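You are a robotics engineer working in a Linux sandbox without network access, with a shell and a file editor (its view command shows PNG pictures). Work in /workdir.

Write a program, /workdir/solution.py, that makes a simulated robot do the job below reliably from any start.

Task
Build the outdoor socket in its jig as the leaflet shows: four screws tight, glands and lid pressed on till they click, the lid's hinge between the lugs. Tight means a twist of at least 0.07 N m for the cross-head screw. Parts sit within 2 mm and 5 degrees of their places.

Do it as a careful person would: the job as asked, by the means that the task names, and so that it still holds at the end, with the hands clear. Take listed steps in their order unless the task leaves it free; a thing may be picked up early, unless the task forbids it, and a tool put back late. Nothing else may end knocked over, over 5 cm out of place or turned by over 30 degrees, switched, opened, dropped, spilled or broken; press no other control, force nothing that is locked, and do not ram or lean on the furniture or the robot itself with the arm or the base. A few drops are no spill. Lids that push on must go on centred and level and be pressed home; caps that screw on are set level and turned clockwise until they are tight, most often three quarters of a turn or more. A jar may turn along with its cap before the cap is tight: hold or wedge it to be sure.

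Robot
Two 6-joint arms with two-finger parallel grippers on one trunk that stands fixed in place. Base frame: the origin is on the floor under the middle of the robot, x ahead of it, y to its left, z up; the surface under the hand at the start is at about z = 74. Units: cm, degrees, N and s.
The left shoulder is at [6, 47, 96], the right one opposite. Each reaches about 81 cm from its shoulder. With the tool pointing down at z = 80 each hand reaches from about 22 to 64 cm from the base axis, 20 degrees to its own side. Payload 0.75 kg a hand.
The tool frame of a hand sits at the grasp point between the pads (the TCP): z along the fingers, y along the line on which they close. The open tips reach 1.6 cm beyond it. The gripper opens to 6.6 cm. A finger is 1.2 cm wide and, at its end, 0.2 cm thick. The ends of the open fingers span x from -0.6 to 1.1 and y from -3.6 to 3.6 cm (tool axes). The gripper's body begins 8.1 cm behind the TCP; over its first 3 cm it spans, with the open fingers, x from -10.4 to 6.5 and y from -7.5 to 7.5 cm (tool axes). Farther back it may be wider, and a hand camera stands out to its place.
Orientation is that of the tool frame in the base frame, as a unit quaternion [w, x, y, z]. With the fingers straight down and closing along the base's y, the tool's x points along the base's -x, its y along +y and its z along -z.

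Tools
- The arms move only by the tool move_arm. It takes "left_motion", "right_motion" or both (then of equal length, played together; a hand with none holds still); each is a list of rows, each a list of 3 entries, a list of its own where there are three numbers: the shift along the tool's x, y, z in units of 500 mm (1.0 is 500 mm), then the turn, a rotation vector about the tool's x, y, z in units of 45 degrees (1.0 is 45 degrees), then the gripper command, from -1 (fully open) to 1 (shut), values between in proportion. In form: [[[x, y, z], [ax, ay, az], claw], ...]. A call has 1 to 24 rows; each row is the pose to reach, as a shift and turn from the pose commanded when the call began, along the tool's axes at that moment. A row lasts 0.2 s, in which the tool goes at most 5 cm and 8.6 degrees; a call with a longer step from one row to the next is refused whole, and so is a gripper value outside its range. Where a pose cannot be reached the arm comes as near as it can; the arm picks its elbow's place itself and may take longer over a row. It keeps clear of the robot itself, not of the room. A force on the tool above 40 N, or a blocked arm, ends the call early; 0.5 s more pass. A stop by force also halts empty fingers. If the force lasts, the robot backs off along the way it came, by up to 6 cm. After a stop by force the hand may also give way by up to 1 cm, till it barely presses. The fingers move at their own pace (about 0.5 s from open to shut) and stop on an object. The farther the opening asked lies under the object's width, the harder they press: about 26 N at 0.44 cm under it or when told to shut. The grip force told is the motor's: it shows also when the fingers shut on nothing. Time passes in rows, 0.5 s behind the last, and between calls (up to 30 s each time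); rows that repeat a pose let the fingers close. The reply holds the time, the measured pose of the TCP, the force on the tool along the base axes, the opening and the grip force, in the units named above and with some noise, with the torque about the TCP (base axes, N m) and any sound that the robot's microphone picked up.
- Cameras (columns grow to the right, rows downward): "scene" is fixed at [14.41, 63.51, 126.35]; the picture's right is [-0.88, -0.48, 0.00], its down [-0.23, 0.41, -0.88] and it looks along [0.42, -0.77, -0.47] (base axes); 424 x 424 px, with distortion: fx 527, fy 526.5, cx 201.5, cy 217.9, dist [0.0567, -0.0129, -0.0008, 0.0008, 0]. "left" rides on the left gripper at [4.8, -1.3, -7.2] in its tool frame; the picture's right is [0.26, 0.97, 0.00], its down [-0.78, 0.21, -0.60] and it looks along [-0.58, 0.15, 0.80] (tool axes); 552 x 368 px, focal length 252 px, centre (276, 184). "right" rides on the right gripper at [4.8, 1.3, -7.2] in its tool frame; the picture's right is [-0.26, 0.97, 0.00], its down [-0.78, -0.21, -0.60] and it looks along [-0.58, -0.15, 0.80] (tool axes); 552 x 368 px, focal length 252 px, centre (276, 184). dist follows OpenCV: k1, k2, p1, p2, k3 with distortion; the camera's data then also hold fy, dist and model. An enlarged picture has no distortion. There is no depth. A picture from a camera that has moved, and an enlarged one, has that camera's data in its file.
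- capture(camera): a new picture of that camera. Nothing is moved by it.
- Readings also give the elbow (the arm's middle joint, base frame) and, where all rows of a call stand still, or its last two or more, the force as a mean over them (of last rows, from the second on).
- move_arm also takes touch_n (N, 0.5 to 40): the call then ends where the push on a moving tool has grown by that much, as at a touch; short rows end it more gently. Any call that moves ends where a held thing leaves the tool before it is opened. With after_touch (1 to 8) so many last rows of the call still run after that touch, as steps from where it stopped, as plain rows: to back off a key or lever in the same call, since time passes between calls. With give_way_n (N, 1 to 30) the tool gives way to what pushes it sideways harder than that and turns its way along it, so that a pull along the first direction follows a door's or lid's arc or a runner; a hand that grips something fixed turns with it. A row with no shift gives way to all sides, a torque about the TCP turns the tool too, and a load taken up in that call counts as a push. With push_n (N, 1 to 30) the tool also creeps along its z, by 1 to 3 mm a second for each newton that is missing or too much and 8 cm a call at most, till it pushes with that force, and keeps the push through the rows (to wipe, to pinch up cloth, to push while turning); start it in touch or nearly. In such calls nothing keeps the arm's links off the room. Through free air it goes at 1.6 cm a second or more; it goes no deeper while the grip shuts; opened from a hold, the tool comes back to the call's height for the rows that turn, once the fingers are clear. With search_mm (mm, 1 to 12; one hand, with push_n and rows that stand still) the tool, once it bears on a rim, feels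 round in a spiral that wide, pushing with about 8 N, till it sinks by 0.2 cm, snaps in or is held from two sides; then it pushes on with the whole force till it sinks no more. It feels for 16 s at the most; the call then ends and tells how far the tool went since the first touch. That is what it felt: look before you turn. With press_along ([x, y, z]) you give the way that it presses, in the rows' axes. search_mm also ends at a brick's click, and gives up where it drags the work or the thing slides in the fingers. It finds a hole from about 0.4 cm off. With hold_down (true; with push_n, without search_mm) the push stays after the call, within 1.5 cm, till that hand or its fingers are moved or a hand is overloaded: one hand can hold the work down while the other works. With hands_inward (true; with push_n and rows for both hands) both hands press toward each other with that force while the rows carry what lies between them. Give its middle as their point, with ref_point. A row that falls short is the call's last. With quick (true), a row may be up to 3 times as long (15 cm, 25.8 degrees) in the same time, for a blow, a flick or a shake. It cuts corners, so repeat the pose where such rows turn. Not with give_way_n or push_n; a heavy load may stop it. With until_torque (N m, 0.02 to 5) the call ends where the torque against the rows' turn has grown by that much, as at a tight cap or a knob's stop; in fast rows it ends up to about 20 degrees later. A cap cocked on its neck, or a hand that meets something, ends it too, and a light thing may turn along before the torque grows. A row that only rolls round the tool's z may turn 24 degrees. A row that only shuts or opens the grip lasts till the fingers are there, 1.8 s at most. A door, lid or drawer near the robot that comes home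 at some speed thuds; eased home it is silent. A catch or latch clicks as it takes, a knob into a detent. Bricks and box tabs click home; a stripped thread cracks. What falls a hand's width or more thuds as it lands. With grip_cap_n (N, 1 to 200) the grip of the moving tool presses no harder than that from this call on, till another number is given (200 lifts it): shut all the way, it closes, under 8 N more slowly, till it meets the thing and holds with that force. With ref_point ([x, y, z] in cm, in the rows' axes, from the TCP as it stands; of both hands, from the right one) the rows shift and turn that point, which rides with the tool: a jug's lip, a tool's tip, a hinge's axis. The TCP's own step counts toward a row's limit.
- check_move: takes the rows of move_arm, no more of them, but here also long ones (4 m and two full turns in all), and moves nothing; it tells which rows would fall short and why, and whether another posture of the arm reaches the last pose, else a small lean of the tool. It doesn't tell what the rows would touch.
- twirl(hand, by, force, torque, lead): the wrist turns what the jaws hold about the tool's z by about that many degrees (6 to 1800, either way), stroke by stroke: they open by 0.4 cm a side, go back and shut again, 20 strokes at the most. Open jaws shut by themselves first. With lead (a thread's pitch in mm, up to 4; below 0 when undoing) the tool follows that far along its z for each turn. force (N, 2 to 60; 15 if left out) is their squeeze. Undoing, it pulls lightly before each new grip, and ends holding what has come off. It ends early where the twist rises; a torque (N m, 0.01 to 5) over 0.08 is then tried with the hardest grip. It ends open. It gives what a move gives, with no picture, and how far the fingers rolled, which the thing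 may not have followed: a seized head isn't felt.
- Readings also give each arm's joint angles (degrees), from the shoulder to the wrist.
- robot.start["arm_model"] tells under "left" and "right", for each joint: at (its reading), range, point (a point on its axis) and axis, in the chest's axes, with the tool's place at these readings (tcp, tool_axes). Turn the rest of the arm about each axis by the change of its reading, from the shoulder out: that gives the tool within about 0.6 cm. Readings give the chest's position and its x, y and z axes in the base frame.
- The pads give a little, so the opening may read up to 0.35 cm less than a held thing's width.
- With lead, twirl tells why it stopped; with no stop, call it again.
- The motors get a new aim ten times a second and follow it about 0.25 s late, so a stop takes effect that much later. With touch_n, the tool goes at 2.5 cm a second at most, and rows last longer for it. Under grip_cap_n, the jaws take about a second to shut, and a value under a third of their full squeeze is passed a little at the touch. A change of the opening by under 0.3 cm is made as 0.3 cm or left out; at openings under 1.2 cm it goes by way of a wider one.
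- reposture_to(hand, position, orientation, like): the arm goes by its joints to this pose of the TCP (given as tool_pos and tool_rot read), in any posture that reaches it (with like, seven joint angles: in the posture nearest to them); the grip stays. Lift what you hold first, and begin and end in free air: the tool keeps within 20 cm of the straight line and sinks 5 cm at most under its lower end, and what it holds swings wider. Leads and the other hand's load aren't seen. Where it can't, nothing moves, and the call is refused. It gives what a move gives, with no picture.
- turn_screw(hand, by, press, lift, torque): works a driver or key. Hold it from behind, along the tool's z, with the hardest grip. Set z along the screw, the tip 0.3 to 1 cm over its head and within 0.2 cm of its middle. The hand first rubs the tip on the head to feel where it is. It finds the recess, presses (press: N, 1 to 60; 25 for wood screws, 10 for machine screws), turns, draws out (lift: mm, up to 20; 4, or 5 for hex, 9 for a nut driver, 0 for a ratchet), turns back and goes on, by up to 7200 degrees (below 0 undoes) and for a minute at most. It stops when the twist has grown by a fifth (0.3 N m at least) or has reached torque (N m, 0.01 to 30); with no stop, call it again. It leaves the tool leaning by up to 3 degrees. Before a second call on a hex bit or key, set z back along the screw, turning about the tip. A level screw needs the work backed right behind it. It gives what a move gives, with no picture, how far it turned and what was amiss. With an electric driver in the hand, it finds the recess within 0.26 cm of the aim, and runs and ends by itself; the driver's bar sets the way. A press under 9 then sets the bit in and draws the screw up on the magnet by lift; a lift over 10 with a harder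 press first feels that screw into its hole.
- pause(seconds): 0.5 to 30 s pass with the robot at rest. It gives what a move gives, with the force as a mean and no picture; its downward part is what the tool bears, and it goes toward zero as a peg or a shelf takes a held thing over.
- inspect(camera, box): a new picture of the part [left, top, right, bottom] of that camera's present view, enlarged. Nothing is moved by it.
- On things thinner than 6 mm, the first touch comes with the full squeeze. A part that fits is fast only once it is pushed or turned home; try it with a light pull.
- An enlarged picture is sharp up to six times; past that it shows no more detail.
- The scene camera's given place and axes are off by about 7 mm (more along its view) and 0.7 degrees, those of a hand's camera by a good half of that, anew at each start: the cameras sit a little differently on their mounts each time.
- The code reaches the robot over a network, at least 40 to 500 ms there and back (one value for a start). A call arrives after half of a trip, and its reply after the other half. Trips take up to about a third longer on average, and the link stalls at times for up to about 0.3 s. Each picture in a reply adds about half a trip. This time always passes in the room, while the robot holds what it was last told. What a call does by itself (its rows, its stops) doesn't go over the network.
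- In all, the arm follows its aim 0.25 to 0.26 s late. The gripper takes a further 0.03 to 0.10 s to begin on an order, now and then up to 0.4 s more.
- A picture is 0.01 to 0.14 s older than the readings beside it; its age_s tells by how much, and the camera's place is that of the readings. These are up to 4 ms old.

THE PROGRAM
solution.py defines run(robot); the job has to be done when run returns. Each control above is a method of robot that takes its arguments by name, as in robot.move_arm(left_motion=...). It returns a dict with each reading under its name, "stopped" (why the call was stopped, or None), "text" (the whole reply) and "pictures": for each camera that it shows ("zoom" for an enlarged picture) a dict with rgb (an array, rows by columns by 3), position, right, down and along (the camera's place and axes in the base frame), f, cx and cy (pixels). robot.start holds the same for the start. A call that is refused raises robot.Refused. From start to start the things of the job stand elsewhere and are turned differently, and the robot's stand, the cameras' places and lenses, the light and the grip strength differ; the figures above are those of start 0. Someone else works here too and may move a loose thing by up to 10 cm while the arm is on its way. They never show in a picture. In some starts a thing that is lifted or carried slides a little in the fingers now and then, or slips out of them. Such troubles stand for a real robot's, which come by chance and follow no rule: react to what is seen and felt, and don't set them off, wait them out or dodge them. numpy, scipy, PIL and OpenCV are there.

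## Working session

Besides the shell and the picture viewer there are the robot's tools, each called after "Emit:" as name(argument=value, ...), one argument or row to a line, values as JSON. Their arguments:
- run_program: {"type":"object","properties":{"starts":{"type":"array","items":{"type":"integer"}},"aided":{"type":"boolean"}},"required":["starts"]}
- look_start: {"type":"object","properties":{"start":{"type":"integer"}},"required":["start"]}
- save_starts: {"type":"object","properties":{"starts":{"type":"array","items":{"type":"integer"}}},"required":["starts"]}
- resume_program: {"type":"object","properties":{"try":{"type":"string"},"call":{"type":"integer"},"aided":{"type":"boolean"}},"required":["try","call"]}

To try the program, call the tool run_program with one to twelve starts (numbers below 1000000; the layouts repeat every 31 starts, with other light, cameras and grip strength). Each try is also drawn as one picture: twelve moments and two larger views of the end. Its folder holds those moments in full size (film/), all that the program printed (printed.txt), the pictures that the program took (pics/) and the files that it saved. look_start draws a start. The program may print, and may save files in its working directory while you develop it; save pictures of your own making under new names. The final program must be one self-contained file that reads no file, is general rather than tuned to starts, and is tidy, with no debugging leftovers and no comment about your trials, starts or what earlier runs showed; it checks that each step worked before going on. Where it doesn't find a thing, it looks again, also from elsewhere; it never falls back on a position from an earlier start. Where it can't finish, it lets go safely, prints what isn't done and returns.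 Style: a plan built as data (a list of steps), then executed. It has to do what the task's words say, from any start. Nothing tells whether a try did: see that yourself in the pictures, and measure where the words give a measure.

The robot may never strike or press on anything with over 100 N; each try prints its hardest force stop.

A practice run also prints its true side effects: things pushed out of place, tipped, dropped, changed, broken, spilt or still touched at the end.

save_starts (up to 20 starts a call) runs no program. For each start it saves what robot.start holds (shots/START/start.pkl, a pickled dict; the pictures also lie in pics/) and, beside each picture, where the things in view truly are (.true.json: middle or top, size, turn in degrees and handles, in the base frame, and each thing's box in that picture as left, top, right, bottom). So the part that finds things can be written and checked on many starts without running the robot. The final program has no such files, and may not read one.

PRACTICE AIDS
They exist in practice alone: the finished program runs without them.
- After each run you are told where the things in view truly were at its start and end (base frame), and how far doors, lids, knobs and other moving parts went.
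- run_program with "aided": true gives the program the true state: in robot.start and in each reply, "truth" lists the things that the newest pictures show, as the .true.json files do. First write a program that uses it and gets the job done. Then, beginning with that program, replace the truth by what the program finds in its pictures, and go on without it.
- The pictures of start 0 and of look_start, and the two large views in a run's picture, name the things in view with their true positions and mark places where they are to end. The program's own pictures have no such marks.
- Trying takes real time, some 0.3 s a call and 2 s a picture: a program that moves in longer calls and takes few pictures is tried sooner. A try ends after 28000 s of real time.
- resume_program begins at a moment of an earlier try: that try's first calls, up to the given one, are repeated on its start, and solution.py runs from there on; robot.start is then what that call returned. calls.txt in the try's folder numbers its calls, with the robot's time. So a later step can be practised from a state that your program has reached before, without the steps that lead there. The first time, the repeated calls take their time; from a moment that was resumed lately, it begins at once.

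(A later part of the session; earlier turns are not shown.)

```bash
cd /workdir; cat src/40_parts.py src/60_cell.py
```

```text
# ---------------------------------------------------------------- the things

HOLE = 2.29          # the screw holes lie this far off both axes
BOX_HEIGHT = 5.0
POCKET = 0.76        # height of the rim of the pocket in the box
FLANGE = 5.6         # height of the insert's flange over the plate
GLAND_HEIGHT = 1.92  # of the gland holes' middle in the box
BORE_DEPTH = 6.4     # how deep the driver's bit stands in the tool block
PLATE = 75.4         # height of the jig's plate
GLAND_PLACES = [(2.05, y, 0) for y in (-3.5, 3.72)]                  # on the stand
SCREW_PLACES = [(-2.19, y, 0.9) for y in (5.5, 1.9, -1.7, -5.3)]


def make_jig():
    inner, outer, leg, top = 3.075, 3.83, 1.905, 5.61
    solids = [Solid(bevelled(6.16, 6.16, TABLE - PLATE - 0.1, 0, 0.15), 'slate', 1)]
    section = [(inner, 0), (outer, 0), (outer, top), (inner + 0.24, top), (inner, top - 0.52)]
    for sx, sy in CORNERS:
        bolt = lathe([(0.465, 0), (0.38, 0.09), (0.14, 0.15)], 16, (sx * 5.14, sy * 5.14))
        wall = np.array([(a, b, z) for a, z in section for b in (leg, a)])
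        solids += [Solid(bolt, 'bright', 1), Solid(wall * (sx, sy, 1), 'steel'),
                   Solid(wall[:, [1, 0, 2]] * (sx, sy, 1), 'steel')]
    return Shape(solids)


def make_box():
    inner, outline = 2.705, rounded(3, 3, 0.55)
    solids, marks, mouth = [Solid(prism(outline, 0, 0.3), 'white', 1)], [], []
    wall = np.vstack([outline[outline[:, 0] >= np.abs(outline[:, 1]) - 1e-6], [(inner, inner), (inner, -inner)]])
    arc = ring(0.44, 16, (HOLE, HOLE))[12:7:-1]
    boss = np.vstack([[(inner, HOLE - 0.44)], arc, [(HOLE - 0.44, inner)]])
    for k in range(4):
        F = turned(Z * 90 * k)
        solids.append(Solid(apply(F, prism(wall, 0, BOX_HEIGHT)), 'white', 1))
        solids.append(Solid(apply(F, prism(np.vstack([boss, [(inner, inner)]]), 0, BOX_HEIGHT)), 'white', 0))
        marks.append(Mark(ring(0.2, 16, (HOLE, HOLE)), BOX_HEIGHT, 'hole', F))
        mouth.append(boss @ F[:2, :2].T)
    solids.append(Solid(prism(rounded(2.0, 1.11), 0, POCKET), 'white', 0))
    marks += [Mark(np.vstack(mouth), BOX_HEIGHT, 'hole')] + [Mark(rounded(*r), POCKET, 'plain') for r in ((2.0, 1.11), (1.74, 0.82))]
    for side in (-1, 1):
        F = pose(Z * GLAND_HEIGHT, rot(X * 90 * side))
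        marks += [Mark(ring(0.97, 24), 3, 'plain', F), Mark(ring(0.97, 24), -inner, 'plain', F)]
    return Shape(solids, marks)


def make_strip():
    marks = [Mark(ring(0.244, 16, (1.1 * i, 0.4 * j)), 1.43, 'brass') for i in (-1, 0, 1) for j in (-1, 1)]
    marks += [Mark(ring(0.22, 16, (1.1 * i, 0)), 0.81, 'brass', pose(Z * 0.6, rot(X * 90 * j)))
              for i in (-1, 0, 1) for j in (-1, 1)]
    return Shape([Solid(bevelled(1.7, 0.8, 0, 1.4, 0.12), 'white', 1)], marks)


def make_gasket():
    holes = [ring(2.6, 48)] + [ring(0.287, 16, (HOLE * sx, HOLE * sy)) for sx, sy in CORNERS]
    return Shape([Solid(prism(rounded(3, 3, 0.59), 0, 0.2), 'black', 1)],
                 [Mark(h, 0.2, 'black', depth=0.2, inside=False) for h in holes])


def make_insert():
    """Its origin lies on the underside of the flange."""
    solids = [Solid(prism(rounded(3, 3, 0.6), 0, 0.4), 'blue'), Solid(lathe([(2.31, 0.4), (2.31, 1.11)], 48), 'blue'),
              Solid(lathe([(2.15, -0.9), (2.52, -0.45), (2.52, 0)]), 'black', 1),
              Solid(lathe([(1.85, -2.9), (2.15, -1.85), (2.15, -0.9)], 12), 'black', 0)]
    solids += [Solid(bevelled(0.4, 0.16, 0.3, 1.5, 0.1, (2.8, 1.2 * s)), 'blue', 1) for s in (-1, 1)]
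    marks = [Mark(ring(0.24, 16, (HOLE * sx, HOLE * sy)), 0, 'blue', face, inside=False)
             for sx, sy in CORNERS for face in (pose(Z * 0.4), turned(X * 180))]
    marks += [Mark(rounded(0.42, 0.1, 0.09), 1.11, 'hole', flat(x, y, 0, yaw))
              for x, y, yaw in ((0.42, 0, 0), (-0.965, 0.815, 30), (-0.965, -0.815, -30))]
    marks += [Mark(ring(0.28, 16, at), 2.9, 'brass', turned(X * 180)) for at in ring(1.26, 3, phase=60)]
    return Shape(solids, marks)


def make_lid():
    return Shape([Solid(lathe([(2.65, 0), (2.65, 0.8), (2.605, 0.905), (2.5, 0.95)], 48), 'blue', 1),
                  Solid(bevelled(0.42, 0.91, 0.37, 1.15, 0.12, (2.72, 0)), 'blue', 1),
                  Solid(bevelled(0.6, 0.87, 0.3, 0.74, 0.05, (-2.58, 0)), 'blue', 1),
                  Solid(apply(pose((2.81, 0, 0.75), rot(X * 90)), prism(ring(0.11, 12), -1.43, 1.43)), 'steel', 1)])


def make_gland():
    """Its origin lies on its shoulder; the thread points down."""
    flange = np.vstack([ring(1.185, 6, phase=a) for a in (-9, 9)])
    return Shape([Solid(lathe([(1.15, 0.37), (1.15, 0.87), (0.99, 1.145), (0.745, 1.345), (0.41, 1.39)]), 'white', 1),
                  Solid(prism(flange, 0, 0.37), 'white', 1), Solid(lathe([(0.96, -0.88), (0.96, 0)], 24), 'white', 1)],
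                 [Mark(ring(0.36, 20), 1.39, 'plain'), Mark(ring(0.295, 20), 1.33, 'plain', depth=2.2)])


def make_screw():
    """Its origin lies on top of its head, whose side is a mirror and gives no outline."""
    return Shape([Solid(lathe([(0.46, -0.37), (0.46, -0.12), (0.366, 0)], 24), 'plain', 0),
                  Solid(lathe([(0.2, -1.98), (0.253, -1.93), (0.253, -0.37)], 24), 'bright', 1)],
                 [Mark(ring(0.366), 0, 'bright'), Mark(ring(0.285), 0, 'bright', inside=False)])


def make_lying_screw():
    """What shines of a screw that is seen from the side."""
    return Shape([Solid(lathe([(0.42, -0.37), (0.42, -0.12), (0.33, 0)], 24), 'bright', 1),
                  Solid(lathe([(0.15, -1.98), (0.2, -1.8), (0.2, -0.37)], 24), 'bright', 1)])


def make_driver():
    """Its origin is the tip of its bit."""
    solids = [Solid(bevelled(2.1, 2.06, 11.41, 22, 0.57), 'blue', 1),
              Solid(lathe([(0.7, 8.6), (1.49, 9.68), (1.49, 11.4)], 24), 'black', 1),
              Solid(bevelled(1.57, 0.394, 10.11, 11.0, 0.1, (-1.57, 0)), 'red', 1),
              Solid(lathe([(0.08, 0), (0.29, 0.72), (0.29, 2.1)], 24), 'black', 1),
              Solid(lathe([(0.34, 2.1), (0.34, 8.6)], 24), 'black', 1)]
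    return Shape(solids, [Mark(rounded(1.5, 3.09), 2.1, 'black', pose(Z * 15.9, rot(X * 90 * s))) for s in (-1, 1)])


def make_block():
    """The tool block with the hand driver in it, about the hole for the electric one."""
    handle = lathe([(1.0, 2.9), (1.48, 8.7), (1.5, 11.3), (1.1, 12.6)], 24, (0, -8.15))
    return Shape([Solid(prism(rounded(3.5, 9.5, 0, (0, -4.2)), -7, 0), 'wood', 0), Solid(handle, 'yellow', 1)],
                 [Mark(ring(0.55, 24), 0, 'hole')])


@functools.lru_cache(maxsize=8)
def make_fingers(opening):
    """The fingers in the tool's frame.  Only their straight front part gives an outline."""
    solids = []
    for s in (-1, 1):
        def section(back):
            return [(x, s * (opening / 2 + y), 1.6 - back) for x in (-0.11 - 0.36 * back, 0.86 + 0.205 * back)
                    for y in (0.1 * back, 0.23 + 0.432 * back)]
        root = [(x, s * (opening / 2 + y), z) for x, z in ((-2.7, -4.3), (2.9, -3.7), (2.9, -4.8), (2.1, -6.8), (-2.1, -6.8))
                for y in (0.6, 2.7)]
        solids += [Solid(section(0) + section(3.6), 'black', 1), Solid(section(3.5) + root, 'black', 0)]
    return Shape(solids)


JIG, BOX, STRIP, GASKET, INSERT, LID = make_jig(), make_box(), make_strip(), make_gasket(), make_insert(), make_lid()
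GLAND, SCREW, LYING_SCREW, DRIVER, BLOCK = make_gland(), make_screw(), make_lying_screw(), make_driver(), make_block()
BORE = Shape([Solid(prism(ring(0.55), -0.1, 0), 'wood', 0)], BLOCK.marks)
SCREW_HOLE = Shape([Solid(prism(ring(0.24), -0.1, 0), 'blue', 0)], [Mark(ring(0.24, 24), 0, 'blue', inside=False)])
STAND = Shape([Solid(prism(rounded(4.5, 8.5), -1.3, 0), 'brown', 1)])
REST = Shape([Solid(prism(rounded(4, 2), -1.3, -1.0), 'wood', 0)] +
             [Solid(prism(rounded(0.4, 1.9, 0, (x, 0)), -1.0, 0), 'wood', 0) for x in (-2.7, 2.7)])

# ---------------------------------------------------------------- the bench

LEANS = (0, 8, 15, 22, 29, 36, 44, 52)
SURE = 0.62      # share of its outline that a thing must show


class Thing:
    """Something on the bench.  `height` is that of its origin where it is first found.

    It looks the same again after a turn by `period`; 0 stands for any turn.
    `tumbles` are the turns into the poses in which it may lie after a fall; `sunk` are poses in a hole of the stand.
    """

    def __init__(self, name, shape, height, colour=None, period=360, tumbles=()):
        self.name, self.shape, self.height = name, shape, height
        self.colour, self.period = colour, period
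        self.radius = norm(shape.points - shape.centre, axis=1).max()
        self.T = self.last_seen = None
        self.fixed = self.fallen = self.askew = False
        self.pad, self.focus, self.sure, self.sunk = 0.0, shape.points, SURE, []
        self.hold([])
        self.skin = np.vstack([np.linspace(s.a, s.b, 9).reshape(-1, 3) for s in shape.solids])
        self.spots = self.skin[np.unique((self.skin / min(1.5, self.radius / 2)).round(), axis=0, return_index=True)[1]]
        self.rests = [pose(-np.r_[R[:2] @ shape.centre, (shape.points @ R[2]).min()], R) for R in map(rot, tumbles)]

    @property
    def middle(self):
        return apply(self.T, self.shape.centre)

    @property
    def up(self):
        """The vertical in the thing's own axes."""
        return self.T[2, :3]

    @property
    def tumbled(self):
        return self.up[2] < 0.9

    @property
    def heights(self):
        return apply(self.T, self.shape.points)[:, 2]

    def spun(self, T, angles):
        """The pose T turned about the vertical through the thing's middle."""
        return [T @ pose(self.shape.centre, rot(T[2, :3] * a)) @ pose(-self.shape.centre) for a in angles]

    def facings(self, T, step):
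        """The pose T turned about the vertical in all the ways that look different."""
        return self.spun(T, np.arange(0, (self.period or 1) if abs(T[2, 2]) > 0.9 else 360, step))

    def hold(self, pairs):
        """Notes the things that come with this one, each with its place; it is known by their looks too."""
        self.holds = pairs
        self.look = Shape(self.shape.solids + [s.moved(place) for t, place in pairs for s in t.shape.solids],
                          self.shape.marks + [m.moved(place) for t, place in pairs for m in t.shape.marks])

    def put(self, T):
        """Notes where the thing lies, and with it all that comes with it."""
        self.T = T
        for thing, place in self.holds:
            thing.T = None if T is None else T @ place

    def lose(self, fallen=False):
        self.last_seen, self.fixed = np.r_[self.middle[:2], TABLE + 1], False
        self.fallen |= fallen and bool(self.rests)
        self.put(None)


class Grip:
    """A way to hold a part: the fingers' ends meet it at height z, `ahead` and `aside` of its axis.

    The fingers come with `opening`.  At the seat they let go with `loose`, from `drop` above it.
    In a `rough` grip the part may turn till it is `least` wide.
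    """

    def __init__(self, width, opening, z, heading, lean, flipped, ahead, aside, cost):
        R = pointing(heading, lean) @ rot(Z * 180 * flipped)
        self.T = pose(rot(Z * heading) @ (ahead, aside, z) - R @ TIP, R)
        self.width, self.opening, self.lean, self.flipped = width, opening, lean, flipped
        self.loose, self.drop, self.drop_cost = opening, 0.0, 0.0
        self.least, self.rough = max(width - 0.5, width / 2), False
        self.cost = cost + lean / 60 + 0.12 * ahead


def grips(width, opening, z, headings, leans, aheads=(0,), asides=(0,), plain=0.0, cost=0.0):
    """All of these grips.  `plain` is the further cost of a hand whose camera is on the robot's side."""
    return [Grip(width, opening, z, heading, lean, flipped, ahead, aside, cost + (not flipped) * plain)
            for heading in headings for lean in leans for flipped in (True, False) for ahead in aheads
            for aside in asides if ahead <= lean / 9]


def past(solids, ways):
    """The grips whose fingers keep off these solids of the part while they shut."""
    shape = Shape(solids)
    return [g for g in ways if all(shape.distance(apply(g.T, hand_cloud(opening, 1)[:, :3])).min() > 0.3
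                                   for opening in (g.width, (g.width + g.opening) / 2, g.opening))]


class Part(Thing):
    """A part of the socket.  `seat` is its place in the jig; it comes there along its axis from `lift` away.

    `waists` are heights on its axis about which it may be pinched from any side; the second serves when it is upside down.
    """

    def __init__(self, name, shape, height, colour, period, tumbles, seat, lift, ways, waists, squeeze=200, gap=0.15):
        super().__init__(name, shape, height, colour, period, tumbles)
        self.seat, self.lift, self.grips, self.waists, self.squeeze, self.gap = seat, lift, ways, waists, squeeze, gap
        self.round = shape in (GLAND, SCREW)
        self.misfit = (0.2, 0.25, 3.0)         # how far it may seem off its seat: across, in height and turned
        self.chance = np.random.default_rng(0)

    def alike(self, T):
        """The poses that are as good as T."""
        return [T @ turned(Z * a) for a in np.arange(0, 360, 7.5 if self.round else self.period)]

    def ease(self, play, drops=(0.0,), gap=0.12, cost=0.0):
        """Has the fingers open by no more than `play` at the seat, and stop where they are still `gap` off the box."""
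        for grip in self.grips:
            grip.loose = grip.width + play
            cloud = apply(grip.T, np.vstack([hand_cloud(w, 1)[:, :3] for w in (grip.width, grip.loose)]))
            grip.drop = next((d for d in drops if BOX.distance(apply(self.seat, cloud + Z * d)).min() > gap), drops[-1])
            grip.drop_cost = cost * (grip.drop ** 2 - drops[0] ** 2)

    def pinches(self, waist):
        """Grips on whatever stands out most at a waist as the part lies now.  They only serve to move it."""
        axis = min(self.T[:3, :3].T, key=lambda a: abs(a[2]))
        frame = inv(self.T) @ flat(*apply(self.T, Z * waist), math.degrees(math.atan2(axis[1], axis[0])))
        points, found = apply(inv(frame), self.skin), []
        for lean, flipped in itertools.product(LEANS[::2] + LEANS[-1:], (True, False)):
            z, ahead, sides = max(points[:, 2].min() + 0.1 + lean / 130, -0.15), min(lean / 80, 0.4), []
            for heading in range(0, 360, 15):
                x, y, depth = apply(inv(Grip(0, 0, z, heading, lean, flipped, ahead, 0, 0).T), points).T
                back = TIP[2] - depth
                caught = (back > -0.08) & (x > -0.25 - 0.36 * back) & (x < 1.0 + 0.205 * back)
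                sides.append([(y * s * (-1) ** flipped - 0.1 * np.maximum(back, 0))[caught].max() for s in (1, -1)])
            widths = np.sum(sides, 1)
            for k in np.nonzero(widths < OPEN - 0.22)[0]:
                grip = Grip(widths[k], min(widths[k] + 1.2, OPEN), z, 15 * k, lean, flipped, ahead, (sides[k][0] - sides[k][1]) / 2, 1)
                grip.T = frame @ grip.T
                grip.rough = bool(k % 6 or widths[k] > min(widths[k - 1], widths[k + 1]) + 0.05)
                if grip.rough or self.round:
                    grip.least = max(widths.min() - 1.5, 0.3)
                    grip.cost += grip.rough + 0.7 * (widths[k] - widths.min())
                grip.cost += 4 * max(widths[k] - 6, 0) + self.chance.uniform(0, 0.5)    # so that another one gets its turn if this one fails
                found.append(grip)
        return found


@functools.lru_cache(maxsize=32)
def hand_cloud(opening, sign):
    """Balls (x, y, z, radius) that cover the gripper, in the tool's frame."""
    balls = []
    for back in np.r_[0:4.6:0.3, 5, 5.8, 7]:
        xs = np.linspace(max(-0.11 - 0.36 * back, -2.8), 0.86 + 0.205 * back + 0.8 * (back > 4.6), 3)
        ys = np.linspace(min(0.1 * back, 0.6), min(0.23 + 0.432 * back, 2.7), 2 + (back > 1.5))
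        balls += [(x, s * (opening / 2 + y), 1.6 - back, 0) for x in xs for s in (-1, 1) for y in ys]
    balls += [(x, y, z, 0.8) for x in (-1.6, 2.4) for y in np.linspace(-7, 7, 11) for z in (-7.4, -8.8)]
    balls += [(x, y, z, 1.0) for x, z in ((-6, -8.9), (-7.9, -8.9), (-9.7, -8.9), (-10.6, -10.6), (-10, -12.8), (-7, -12.8))
              for y in (-2, 0, 2)]
    balls += [(-1, 0, z, 4.2) for z in (-11.5, -14.5, -17.5, -20)] + [(5, 1.3 * sign, -7.7, 2.0)]
    return np.array(balls)


class Bench:
    """The two arms among the things, and how they get about without touching any."""

    def __init__(self, robot):
        self.robot = robot
        self.left, self.right = self.arms = Arm(robot, 'left'), Arm(robot, 'right')
        sides, around = (0, 90, 180, 270), range(0, 360, 10)
        faces = [0 * X, 90 * X, 90 * Y, 180 * X]
        self.jig = Thing('jig', JIG, PLATE, 'dark', 90)
        self.stand = Thing('stand', STAND, TABLE + 1.3, 'brown')
        self.driver = Thing('electric driver', DRIVER, TABLE + 0.6, 'blue')
        self.driver.pad, self.driver.focus, self.driver.lift = 0.4, DRIVER.points[DRIVER.points[:, 2] < 12], BORE_DEPTH + 1
        self.block = Thing('tool block', BLOCK, TABLE + 7)
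        self.bore = Thing('hole in the tool block', BORE, TABLE + 7, period=0)
        self.hole = Thing('screw hole', SCREW_HOLE, PLATE + FLANGE, period=0)
        self.rest = Thing('gasket rest', REST, TABLE + 1.3)
        self.rest.pad = 0.15
        self.box = Part('box', BOX, TABLE, 'white', 180, faces, np.eye(4), 7.2,
                        grips(6.0, OPEN, 3.9, sides, LEANS, (0, 0.8), plain=0.6) +
                        grips(6.0, OPEN, 4.3, sides, (29, 33, 36, 40), (0.8, 1.2), plain=0.6, cost=0.5), (3.8, 1.2), gap=0.1)
        self.strip = Part('terminal strip', STRIP, TABLE, 'white', 180, faces, pose(Z * 0.3), 6.5,
                          grips(1.5, 2.8, 1.17, (0, 180), LEANS + (12, 18, 25), (0, 0.7, 1.0, 1.3), plain=0.3) +
                          grips(3.4, 4.6, 0.6, (90, 270), LEANS, cost=1.0), (0.9,), gap=0.0)
        nut = [g for z, cost in ((0.6, 0), (0.72, 0.6), (0.84, 1.6))
               for g in grips(2.28, 3.0, z, (0,), (30, 37, 44, 51, 58, 64), (0.13,), cost=cost)]
        self.glands = [Part(side + ' gland', GLAND, TABLE + 1.3, 'white', 60, faces[:2] + faces[3:],
                            pose((0, 3 * s, GLAND_HEIGHT), rot(X * -90 * s)), 2.2, nut, (0.6,), gap=0.05)
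                       for side, s in (('right', -1), ('left', 1))]
        self.gasket = Part('gasket', GASKET, TABLE + 1.3, 'dark', 90, faces[:1], pose(Z * BOX_HEIGHT), 2.5,
                           grips(0.42, 1.5, -0.15, sides, LEANS, asides=(-2.8, 2.8), plain=0.3), (), 10)
        self.insert = Part('insert', INSERT, TABLE + 2.9, 'blue', 360, [0 * X, 71 * X, -71 * X, 71 * Y, -71 * Y, 180 * X],
                           pose(Z * (BOX_HEIGHT + 0.2)), 4.8,
                           past(INSERT.solids[-2:], grips(4.62, 5.8, 0.75, around, LEANS, plain=0.3)), (1.0, -0.7))
        self.lid = Part('lid', LID, TABLE, 'blue', 360, faces[::3], pose(Z * FLANGE), 3.0,
                        past(LID.solids[1:], grips(5.3, OPEN, 0.35, around, LEANS, plain=0.3)), (0.55,), gap=0.0)
        head = [g for z, cost in ((-0.4, 0), (-0.3, 0.8)) for g in grips(0.9, 1.6, z, (0,), LEANS[1:], cost=cost) if not g.flipped]
        self.screws = [Part('screw %d' % (k + 1), SCREW, TABLE + 2.2, 'white', 0, [81 * X],
                            pose((HOLE * sx, HOLE * sy, FLANGE + 0.8)), 2.6, head, (-0.3,), 12, gap=0.02)
                       for k, (sx, sy) in enumerate([(1, 1), (1, -1), (-1, 1), (-1, -1)])]
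        self.strip.ease(0.45, np.arange(0.65, 4, 0.05), 0.1, cost=2)
        self.gasket.ease(1.0, np.arange(0.2, 1, 0.05), cost=8)
        self.glands[0].ease(0.35)
        self.screws[0].ease(0.4, (0.4,))
        self.hole.sure, self.strip.misfit, self.lid.misfit = 0.55, (0.25, 0.2, 4), (0.25, 0.4, 9)
        for screw in self.screws:
            screw.sure, screw.misfit = 0.4, (0.25, 0.3, 20)
        self.stand.hold([(t, pose(p)) for t, p in zip(self.glands + self.screws, GLAND_PLACES + SCREW_PLACES)])
        for part, place in self.stand.holds:
            part.sunk = [pose(Z * place[2, 3])]
        self.driver.hold([(self.block, pose(Z * BORE_DEPTH))])
        self.bore.holds = [(self.block, np.eye(4))]
        self.gasket.hold([(self.rest, np.eye(4))])
        self.things = [self.jig, self.stand, self.driver, self.box, self.insert, self.lid, self.gasket, self.strip,
                       *self.glands, *self.screws, self.block, self.rest]

    def other(self, arm):
        return self.left if arm is self.right else self.right

    def placed(self, *but):
        """The things that are known to lie somewhere."""
        return [t for t in self.things if t.T is not None and t not in but and all(t is not arm.held for arm in self.arms)]

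    @staticmethod
    def balls(arm, q, opening, carried=True):
        T, (_, _, elbow, wrist, _, _), _ = arm.true_links(q)
        cloud = hand_cloud(round(opening, 1), arm.sign)
        parts = [np.c_[apply(T, cloud[:, :3]), cloud[:, 3]], np.c_[np.linspace(wrist, elbow, 7)[1:], np.full(6, 4.5)]]
        if carried and arm.held:
            parts.append(np.c_[apply(T @ arm.grip, arm.held.spots), np.full(len(arm.held.spots), 0.3)])
        return np.vstack(parts)

    @staticmethod
    def room(balls, obstacles, tips=True):
        """The least gap between the balls and the table, the back of the bench, the trunk or an obstacle."""
        P, r = balls[:, :3], balls[:, 3]
        low = P[:, 2] - TABLE - r + (not tips) * (r == 0) * 5
        back, trunk = BACK + 0.3 * (P[:, 2] - TABLE) - P[:, 0] - r, (P[:, ::2] - TRUNK).max(1) - r
        gap = min(low.min(), back.min(), trunk.min(), 5.0)
        for thing in obstacles:
            near = norm(P - thing.middle, axis=1) < thing.radius + thing.pad + r + max(gap, 0)
            if near.any():
                gap = min(gap, (thing.shape.distance(apply(inv(thing.T), P[near])) - r[near]).min() - thing.pad)
        return gap

    def crowding(self, arm, path, margin, limit):
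        """By how much the arm comes nearer to anything than `margin` (less at both ends); counted up to `limit`."""
        obstacles = self.placed()
        other = self.other(arm)
        theirs = cKDTree(self.balls(other, other.q, other.width)[:, :3])

        def gap(q):
            balls = self.balls(arm, q, arm.width)
            return min(self.room(balls, obstacles), (theirs.query(balls[::4, :3])[0] - balls[::4, 3]).min() - 6)

        ends = [(q, gap(q)) for q in (path[0], path[-1])]
        worst = 0.0
        for q in path[1:-1:3] + path[2:-1:3] + path[3:-1:3]:
            worst = max(worst, min([margin] + [g - 0.25 + 0.08 * np.abs(q - end).max() for end, g in ends]) - gap(q))
            if worst > limit:
                break
        return worst

    @staticmethod
    def leg(start, end):
        """Joint angles from one posture to another.  The forearm does not roll while the wrist is nearly straight."""
        count = int(np.abs((end - start) * (1, 1, 0.7, 0.4, 0.4, 0.3)).max() / 1.6) + 1
        path = np.linspace(start, end, count + 1)[1:]
        share = np.cumsum(np.clip(np.abs(path[:, 4]) - 12, 0.01, 12))
        path[:, 3::2] = start[3::2] + np.outer(share / share[-1], (end - start)[3::2])
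        return list(path)

    def paths(self, arm, goal, margin):
        """Paths of joint angles to a posture: those with room to spare, and after them the least narrow ones."""
        narrow, limit = [], 0.5
        for route in self.routes(arm, goal):
            if any(q is None for q in route):
                continue
            path = [arm.q]
            for q in route:
                path += self.leg(path[-1], q)
            lack = self.crowding(arm, path, margin, limit)
            if lack == 0:
                yield path
            elif lack < limit:
                narrow, limit = [path] + narrow, lack
        yield from narrow

    def exits(self, arm, q):
        """Postures a short straight way off this one, first those that have most room on the way."""
        T, obstacles, found = arm.tool(q), self.placed(), []
        for way in [-T[:3, 2], *unit(np.array([w for w in itertools.product((0, -1, 1), (0, -1, 1), (1, 0)) if any(w)]))]:
            stops = [(arm.solve if way[2] < 1 else arm.nearest)(pose(way * d) @ T, q) for d in (0.6, 1.2, 2.5, 4)]
            if all(p is not None and np.abs(p - q).max() < 45 for p in stops):
                gaps = [min(self.room(self.balls(arm, p, arm.width), obstacles), 2.5) for p in stops]
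                found.append((np.dot(gaps, (4, 2, 1, 1)) + 0.3 * way[2], stops[-1]))
        return [p for _, p in sorted(found, key=lambda f: -f[0])] or [q]

    def routes(self, arm, goal):
        """Ways to a posture, the plainest first: each is a list of postures to pass."""
        def raised(q, reach):
            T = arm.tool(q)
            inward = unit((arm.shoulder - T[:3, 3]) * (1, 1, 0))
            return arm.solve(pose((Z * draw.uniform(0, 1) + inward * draw.uniform(0, 0.7)) * reach) @ T, q)

        yield [goal]
        ends, draw = [self.exits(arm, q) for q in (arm.q, goal)], np.random.default_rng(0)
        yield [ends[0][0], ends[1][0], goal]
        for k in range(400):
            first, last = (exits[min(draw.geometric(0.5), len(exits)) - 1] for exits in ends)
            middle = [raised(q, min(4 + k / 3, 22)) for q in (first, last)]
            if k > 50 and k % 2:
                via = (first + last) / 2 + draw.normal(size=6) * (15, 15, 15, 35, 25, 35) - (0, 18, 0, 0, 0, 0)
                middle.insert(1, np.clip(via, JOINT_LOW + 5, JOINT_HIGH - 5))
            yield [first, *middle, last, goal]

    def travel(self, arm, T, *onward, margin=2.0):
        """Takes the hand through free air to a posture, or to a pose from which it can go `onward` to others."""
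        way = [T] if np.ndim(T) == 1 else arm.through([T, *onward])
        if way is None:
            raise Trouble('the %s arm does not reach where it should' % arm.side)
        other = self.other(arm)
        if norm(np.linspace(arm.T, arm.tool(way[0]), 6)[1:, :3, 3] - other.T[:3, 3], axis=1).min() < 32 and not other.held:
            self.park(other)
        self.transit(arm, way[0], margin)

    def transit(self, arm, goal, margin):
        for path in itertools.islice(self.paths(arm, goal, margin), 12):
            if arm.allowed(path[1:]):
                stopped = arm.follow(path[1:2] + path[2:-3:2] + path[max(len(path) - 3, 2):], rest=2)
                if stopped:
                    raise Trouble('the %s arm was stopped on its way: %s' % (arm.side, stopped))
                return
        raise Trouble('there is no free way for the %s arm' % arm.side)

    def open_hand(self, arm, opening):
        """Sets the opening of an empty hand, after backing off from whatever its fingers would meet."""
        for _ in range(3):
            if self.room(self.balls(arm, arm.q, opening), self.placed()) < 0.3:
                arm.follow(self.leg(arm.q, self.exits(arm, arm.q)[0]), rest=2)
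        arm.jaws(opening)

    def park(self, arm):
        T = pose((28, -30 * arm.sign, 106), pointing(20 * arm.sign, 5))
        if norm(arm.off(T)) > 4:
            self.transit(arm, arm.solve(T), 2.0)
```

```bash
cd /workdir; cat src/70_eyes.py
```

```text
# ---------------------------------------------------------------- looking

# Where a hand goes to look over the bench: side, TCP, heading and lean.
LOOKOUTS = [('right', (33, -12, 105), 0, 0), ('right', (36, -27, 106), 0, 0), ('left', (33, 12, 105), 0, 0),
            ('left', (38, 25, 104), 0, 0), ('right', (42, -8, 103), 10, 8), ('left', (46, 12, 103), -10, 8),
            ('right', (26, -14, 106), 0, -10), ('left', (25, 20, 106), 0, -10), ('left', (34, 4, 102), -30, 10),
            ('right', (34, -4, 102), 35, 10), ('right', (32, -24, 105), -25, 5), ('left', (34, 26, 104), 25, 5)]
STARES = [(23, True), (35, True), (10, True), (0, False), (15, False), (30, False)]    # the hand's lean, and its being flipped
CONTRASTS = {'white': ('slate', 'brown', 'blue'), 'blue': ('slate', 'brown', 'white', 'steel'), 'dark': ('white',), 'brown': ()}


def colour_masks(rgb, table):
    """Which pixels are blue, white, dark or brown beside the table's wood."""
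    c = np.log(rgb + 8)
    c -= np.median(c[table], 0)
    cool, light, green = c[..., 2] - c[..., 0], c[..., 1], c[..., 2] - c[..., 1]
    blue = (cool > 1.0) & (green > 0.55)
    return {'blue': blue, 'white': (cool > 0.22) & (light > -0.55) & ~blue,
            'dark': (cool > 0) & (light < -0.55) & ~blue,
            'brown': (light < -0.5) & (c[..., 0] - light > 0.03) & (cool < 0.45)}


class Eyes(Bench):
    """Finds the things in the pictures of the hands' cameras."""

    def calibrate(self, arm):
        """Finds how the camera sits on the hand from the fingers' outline, against the brightest that was behind it."""
        data = dict(self.robot.start['pictures'][arm.side])
        for k, (_, position, heading, lean) in enumerate(look for look in LOOKOUTS if look[0] == arm.side):
            self.travel(arm, pose(position, pointing(heading, lean)))
            data['rgb'] = np.maximum(data['rgb'], self.snap(arm).rgb)
            fit = refine(Picture(data), make_fingers(OPEN), inv(arm.camera), prior=spread(0.6, 1.0, 0.6, 0.6),
                         widths=(14, 10, 7, 4, 2, 1, 0.8), spacing=2)
            print('  calib', arm.side, fit.score, untwist(inv(arm.camera) @ inv(fit.T)))  # DEV
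            if fit.score > 0.95 - 0.04 * k and norm(rotvec(fit.T @ arm.camera)) < 2:
                arm.camera = inv(fit.T)
                return
        raise Trouble('the %s fingers do not show clearly' % arm.side)

    def snap(self, arm, points=None, margin=0.5):
        """A new picture, enlarged on these points."""
        box = np.r_[0, 0, arm.lens.size]
        if points is not None:
            C = apply(inv(arm.T @ arm.camera), points)
            u = np.clip(arm.lens.pixels(C), 0, arm.lens.size)
            half = (u.max(0) - u.min(0)) / 2 + margin * arm.lens.f / max(C[:, 2].mean(), 3)
            half = np.clip((half / arm.lens.size).max(), 1 / 12, 0.5) * arm.lens.size
            middle = np.clip((u.max(0) + u.min(0)) / 2, half, arm.lens.size - half)
            box = np.r_[middle - half, middle + half]
        return Picture(self.robot.inspect(camera=arm.side, box=[int(round(v)) for v in box])['pictures']['zoom'])

    def around(self, arm, thing, T):
        """The shapes that may hide a thing at T or lie behind it, in the camera's frame."""
        view = inv(arm.T @ arm.camera)
        shapes = [(make_fingers(round(arm.width, 2)), inv(arm.camera))]
        sight = apply(view @ T, thing.shape.centre)
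        things = [(t, t.T) for t in self.placed(*(t for t, _ in thing.holds))]
        for t, place in things + [(a.held, a.T @ a.grip) for a in self.arms if a.held]:
            centre = apply(view @ place, t.shape.centre)
            spans = np.degrees(t.radius / norm(centre) + thing.radius / norm(sight))
            if t is not thing and angle_between(centre, sight) < 1.2 * spans:
                shapes.append((t.shape, view @ place))
        return shapes

    def match(self, arm, pic, thing, guesses, reach, prior):
        """The pose within `reach` of one of the guesses that suits the picture best, in the camera's frame."""
        view = inv(arm.T @ arm.camera)
        scale = pic.f / max(apply(view @ guesses[0], thing.shape.centre)[2], 3)
        grain = float(np.clip(0.03 * thing.radius * scale, 1, 6))
        fine = max(0.028 * scale, 1.2)
        others = self.around(arm, thing, guesses[0])
        look = LYING_SCREW if thing.shape is SCREW and abs(guesses[0][2, 2]) < 0.5 else thing.look
        starts = [(view @ T, view @ T) for T in guesses]
        width = max(0.6 * reach * scale, 2)
        if width > 2.5 * grain or len(guesses) > 3:
            starts = sweep(pic, look, [T for T, _ in starts], reach * scale, others, grain, keep=3)
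            width = 2.2 * grain
        widths = np.geomspace(width, max(0.6 * grain, 1), 3)
        fits = [(refine(pic, look, T, others, prior, mean, widths), mean) for T, mean in starts]
        if not fits:
            return Fit(view @ guesses[0])
        best, mean = max(fits, key=lambda f: f[0].score * f[0].count / (f[0].count + 15))
        best = refine(pic, look, best.T, others, prior, mean, (max(0.35 * grain, fine), fine), spacing=3)
        if len(guesses) > 1 and best.score > 0.4:
            quarters = [best.T @ turned(Z * a) for a in range(0, thing.period, 90)]
            best = max([refine(pic, look, T, others, prior, T, (2 * fine, fine), 3) for T in quarters],
                       key=lambda f: f.evidence, default=best)
        whole = pic.pixels(apply(best.T, thing.spots))
        hidden = cast(others, pic.rays(whole))[0] < apply(best.T, thing.shape.centre)[2] - thing.radius
        best.shown = np.mean(pic.holds(whole) & ~hidden)
        return best

    @staticmethod
    def play(thing, slack, turn):
        """Covariance of a thing's pose, if it may have slid by `slack` and turned by `turn`."""
        sway = 0.1 if thing.fixed else 6 if thing.askew else 1
        return inv(spread(slack / 2 + 0.01, 0.04 * sway, 0.4 * sway, turn / 2 + 0.05, thing.up))

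    def anchor(self, arm, thing, fit):
        """Corrects the arm by what is known of a thing's pose, and a loose thing's pose by the arm.

        Gives False if a fixed thing is seen where it cannot be.
        """
        seen, noise = arm.camera @ fit.T, inv(fit.info + 1e-4 * np.eye(6))
        now, eye = arm.T @ seen, (arm.T @ arm.camera)[:3, 3]
        if not thing.period:                   # screws and holes are too small to show their distance
            place = eye + (now[:3, 3] - eye) * (thing.T[2, 3] - eye[2]) / (now[2, 3] - eye[2])
            thing.put(pose(place, levelled(now, thing.up) if thing.tumbled else thing.T))
            return True
        if thing.fixed:
            agrees = arm.correct(seen, noise, thing.T, self.play(thing, 0, 0)) is not None
            if not agrees:
                arm.forget()
            return agrees
        known = levelled(pose(np.r_[now[:2, 3], thing.T[2, 3]], now), thing.up)
        likeliest = arm.correct(seen, noise, known, self.play(thing, 40, 100))
        thing.put(now if likeliest is None else likeliest)
        return True

    def locate(self, arm, thing, slack=0.0, turn=0.0):
        """Looks at a thing that should lie within `slack` cm and `turn` degrees of where it is thought to."""
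        arm.age()
        doubt = arm.doubt(thing.T)
        reach = 3 * blur(doubt) + slack
        pic = self.snap(arm, apply(thing.T, thing.look.points), reach + 0.2)
        yaws = np.arange(-(turn // 8), turn // 8 + 1) * 8 if thing.period or thing.tumbled else [0]
        prior = inv(3 * doubt + self.play(thing, slack, turn))
        if thing.tumbled and not thing.period:
            prior += spread(np.inf, 0.05, np.inf, np.inf, thing.up)
        fit = self.match(arm, pic, thing, thing.spun(thing.T, yaws), reach, prior)
        enough = min(0.36 + 0.08 * reach + (not thing.fixed), thing.sure)
        return fit.score >= enough and fit.count >= 35 and self.anchor(arm, thing, fit)

    def regard(self, arm, slack=0.1, turn=1.0):
        """Looks how the part lies in the fingers."""
        thing, T = arm.held, arm.T @ arm.grip
        pic = self.snap(arm, apply(T, thing.focus), 0.7)
        fit = self.match(arm, pic, thing, [T], 2 * slack, spread(slack, slack, turn, turn))
        if fit.score < SURE + 0.05:
            moved = self.match(arm, pic, thing, [T], 0.8, spread(0.4, 0.4, 8, 8))
            between_fingers = abs(apply(arm.camera @ moved.T @ inv(arm.grip), TIP)[1]) < 0.25
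            if between_fingers and moved.evidence > fit.evidence + 0.08 * fit.count:
                fit = moved
        found = fit.score > SURE and fit.count > 40
        if found:
            arm.grip = arm.camera @ fit.T
        return found

    def ground(self, places, thing):
        """The height at which a thing would come to lie at each of these places."""
        eye = np.array([45, 0, 1000.0])
        below = [(t.shape, pose(-eye) @ t.T) for t in (self.jig, self.stand, self.block, self.box, self.insert)
                 if t in self.placed(thing)]
        return eye[2] + (TABLE - eye[2]) * np.minimum(cast(below, at_height(places, TABLE) - eye)[0], 1)

    def spots(self, arm, pic, thing):
        """Places on the bench where the picture has a patch of the thing's colour and size."""
        view, cell = inv(arm.T @ arm.camera), 0.5
        grid = np.stack(np.meshgrid(np.arange(20, BACK, cell), np.arange(-44, 44, cell), indexing='ij'), -1)

        def pixels(z):
            return pic.pixels(apply(view, np.dstack([grid, np.broadcast_to(z, grid.shape[:2])])))

        rays = pic.rays(np.mgrid[2:pic.size[1]:4, 2:pic.size[0]:4].reshape(2, -1).T[:, ::-1])
        _, material, owner = cast([(make_fingers(round(arm.width, 2)), inv(arm.camera))] +
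                                  [(t.shape, view @ t.T) for t in self.placed(thing) if t.colour], rays)
        hidden = (owner >= 0) & ~np.isin(material, [MATERIAL[m] for m in CONTRASTS[thing.colour] if thing.fallen])
        hidden = cv2.dilate(hidden.reshape((pic.size[1] + 1) // 4, -1).astype(np.uint8), np.ones((3, 3)))
        hidden = cv2.resize(hidden, tuple(pic.size), interpolation=cv2.INTER_NEAREST) > 0
        u = pixels(TABLE)
        u = u[pic.holds(u)].astype(int)
        u = u[~hidden[u[:, 1], u[:, 0]]]
        if len(u) < 50:
            return []
        mask = colour_masks(pic.smooth, (u[:, 1], u[:, 0]))[thing.colour] & ~hidden
        if thing.fallen:
            body, base = apply(thing.rests[0], thing.shape.points), self.ground(grid.reshape(-1, 2), thing)
        else:
            body, base = thing.shape.solids[0].points, np.full(grid.size // 2, thing.height)
        base = base.reshape(grid.shape[:2])
        u = pixels(base + body[:, 2].mean()).astype(np.float32)
        top = cv2.remap(mask.astype(np.float32), u[..., 0], u[..., 1], cv2.INTER_LINEAR)
        size = np.sqrt(np.prod(np.ptp(body[:, :2], axis=0))) / cell
        top = cv2.morphologyEx(top, cv2.MORPH_CLOSE, np.ones((int(min(size, 10)) | 1,) * 2), borderValue=0)
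        patch = cv2.GaussianBlur(top, (0, 0), 0.35 * size) - 0.8 * cv2.GaussianBlur(top, (0, 0), 0.9 * size)
        if thing.fallen:
            patch /= 1 + (norm(grid - thing.last_seen[:2], axis=2) / 25) ** 2
        found = []
        while len(found) < 5 and patch.max() > (0.05 if thing.fallen else 0.09):
            best = np.unravel_index(patch.argmax(), patch.shape)
            patch[norm(grid - grid[best], axis=2) < max(size * cell, 2)] = 0
            found.append(flat(*grid[best], base[best]))
        return found

    def likely(self, arm, pic, thing):
        """Poses at which a wide picture may show the thing, the best first."""
        fits = [self.match(arm, pic, thing, thing.facings(T, 12), 1 + 0.4 * thing.radius, spread(3, 1.5, 3, 10))
                for T in self.spots(arm, pic, thing)]
        fits = sorted((f for f in fits if f.shown > 0.6 and f.score > 0.4), key=lambda f: -f.score)
        return [arm.T @ arm.camera @ f.T for f in fits[:2]]

    def discover(self, arm, pic, thing):
        """Looks for a thing in a wide picture, and makes sure of it in an enlarged one."""
        for T in self.likely(arm, pic, thing):
            close = self.snap(arm, apply(T, thing.shape.points), 1.2)
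            fit = self.match(arm, close, thing, thing.facings(T, 10), 1.0, inv(3 * arm.doubt(T) + inv(spread(3, 3, 1, 10))))
            seen = arm.T @ arm.camera @ fit.T
            upright = angle_between(seen[:3, 2], Z) < 10 and abs(seen[2, 3] - thing.height) < 3.5
            if fit.score > SURE and fit.shown > 0.6 and upright:
                fit.T = fit.T @ turned(Z * (wrap(yaw_of(seen), thing.period) - yaw_of(seen)))
                thing.T = pose(Z * thing.height)
                if thing is self.jig:
                    self.square_up(arm, fit)
                else:
                    self.anchor(arm, thing, fit)
                return True
        return False

    def leaning(self, arm, pic, thing, T, reach):
        """The best fit for a thing that hangs askew on something, and so lies higher than it would at T."""
        def askew(rest):
            middle = apply(T @ rest, thing.shape.centre)
            sight = middle - (arm.T @ arm.camera)[:3, 3]
            return [pose(middle + sight / sight[2] * 0.4 * thing.radius, rot(np.r_[tilt, 0])) @ pose(-middle) @ F
                    for tilt in np.vstack([ring(15, 6), ring(32, 10)]) for F in thing.facings(T @ rest, 18)]

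        prior = spread(2, 2, 12, 12)
        fit = max((self.match(arm, pic, thing, askew(rest), reach, prior) for rest in thing.rests), key=lambda f: f.evidence)
        seen, centre = arm.T @ arm.camera @ fit.T, thing.shape.centre
        sides = [seen @ pose(centre, R) @ pose(-centre) for R in Rotation.create_group('O').as_matrix()] * (thing is self.box)
        return max([fit] + [self.match(arm, pic, thing, [side], 0.6, prior) for side in sides], key=lambda f: f.evidence)

    def recover(self, arm, pic, thing):
        """Looks for a thing that may have fallen on any of its sides, and on top of something."""
        def clear(fit):
            return fit.evidence > 0.42 * fit.count and fit.shown > 0.6 and fit.count > 100

        thing.askew = True
        for T in self.spots(arm, pic, thing):
            reach = 1 + 0.3 * thing.radius
            close = self.snap(arm, apply(T, prism(ring(thing.radius, 8), 0, thing.radius)), reach)
            fits = [(self.match(arm, close, thing, thing.facings(T @ rest, 12), reach,
                                spread(2, thing.radius ** 2 / 20, 1.5, 10, rest[2, :3])), rest) for rest in thing.rests + thing.sunk]
            fit, rest = max(fits, key=lambda f: f[0].evidence)
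            beside = self.room(np.array([[*T[:2, 3], TABLE + 1, 0]]), self.placed(), False) < 0.8 * thing.radius
            askew = self.leaning(arm, close, thing, T, reach) if beside and not clear(fit) else fit
            if clear(askew) and askew.evidence > fit.evidence + 0.05 * askew.count:
                thing.T = arm.T @ arm.camera @ askew.T
                return True
            if fit.score > (SURE + thing.sure) / 2 and fit.shown > 0.6 and fit.count > 40:
                thing.T = seen = arm.T @ arm.camera @ fit.T
                rest = max(thing.alike(rest), key=lambda alike: alike[2, :3] @ seen[2, :3])
                height = min(TABLE, *self.ground(thing.middle[None, :2], thing), key=lambda z: abs(z + rest[2, 3] - seen[2, 3]))
                thing.T = pose(Z * height) @ rest
                return self.anchor(arm, thing, fit)
        return False

    def viewpoints(self, point, distance):
        """Arms with postures from which their cameras look down on a point from different sides, the steepest first."""
        found, best = [], []
        for arm, (lean, flipped), heading in itertools.product(self.arms, STARES, range(-60, 91, 30)):
            R = pointing(heading * arm.sign, lean) @ rot(Z * 180 * flipped)
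            sight = R @ arm.camera[:3, :3] @ unit(np.array([0, -0.25, 1]))
            q = arm.solve(pose(point - distance * sight - R @ arm.camera[:3, 3], R), spare=5)
            if q is not None and not arm.held and self.room(self.balls(arm, q, OPEN), self.placed()) > 2.5:
                found.append((angle_between(sight, -Z) + 0.1 * arm.apart(q, arm.q), sight, arm, q))
        for view in sorted(found, key=lambda f: f[0]):
            if all(angle_between(view[1], other[1]) > 20 for other in best):
                best.append(view)
        return [view[2:] for view in best[:2]]

    def search(self, things):
        """Looks over the bench from one place after another, first where they were last, till all of these things are found."""
        lost = [t for t in things if t.T is None]
        views = [view for t in lost if t.last_seen is not None for view in self.viewpoints(t.last_seen, 26)]
        views += [(getattr(self, side), pose(position, pointing(heading, lean))) for side, position, heading, lean in LOOKOUTS]
        for arm, place in views:
            if all(t.T is not None for t in things):
                return
            if not arm.held and arm.claw > -1:
                self.open_hand(arm, OPEN)
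            self.travel(arm, place)
            arm.age()
            if self.jig.fixed and self.in_view(arm, self.jig, arm.T) > 0.45:
                self.locate(arm, self.jig)
            pic = self.snap(arm)
            for thing in (t for t in things if t.T is None):
                (self.recover if thing.fallen else self.discover)(arm, pic, thing)
        lost = [t for t in things if t.T is None]
        for thing in lost:
            thing.fallen = bool(thing.rests) and thing.last_seen is not None
        if lost:
            raise Trouble('could not find the ' + ', the '.join(t.name for t in lost))

    def square_up(self, arm, fit):
        """Takes the jig, which is bolted square to the bench, as the measure of all places and directions."""
        seen, self.jig.fixed = arm.camera @ fit.T, True
        found = arm.correct(seen, inv(fit.info), flat(*(arm.T @ seen)[:2, 3], PLATE), self.play(self.jig, 40, 0), np.inf)
        self.jig.T = flat(*found[:2, 3], PLATE)

    @staticmethod
    def in_view(arm, thing, tool):
        """The share of a thing that the camera sees past the fingers and what they hold, with the tool at that pose."""
        points = apply(inv(tool @ arm.camera) @ thing.T, thing.spots)
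        shapes = [(make_fingers(round(arm.width, 2)), inv(arm.camera))]
        shapes += [(arm.held.shape, inv(arm.camera) @ arm.grip)] if arm.held else []
        return np.mean(arm.lens.holds(arm.lens.pixels(points)) & (cast(shapes, points)[2] < 0))
```

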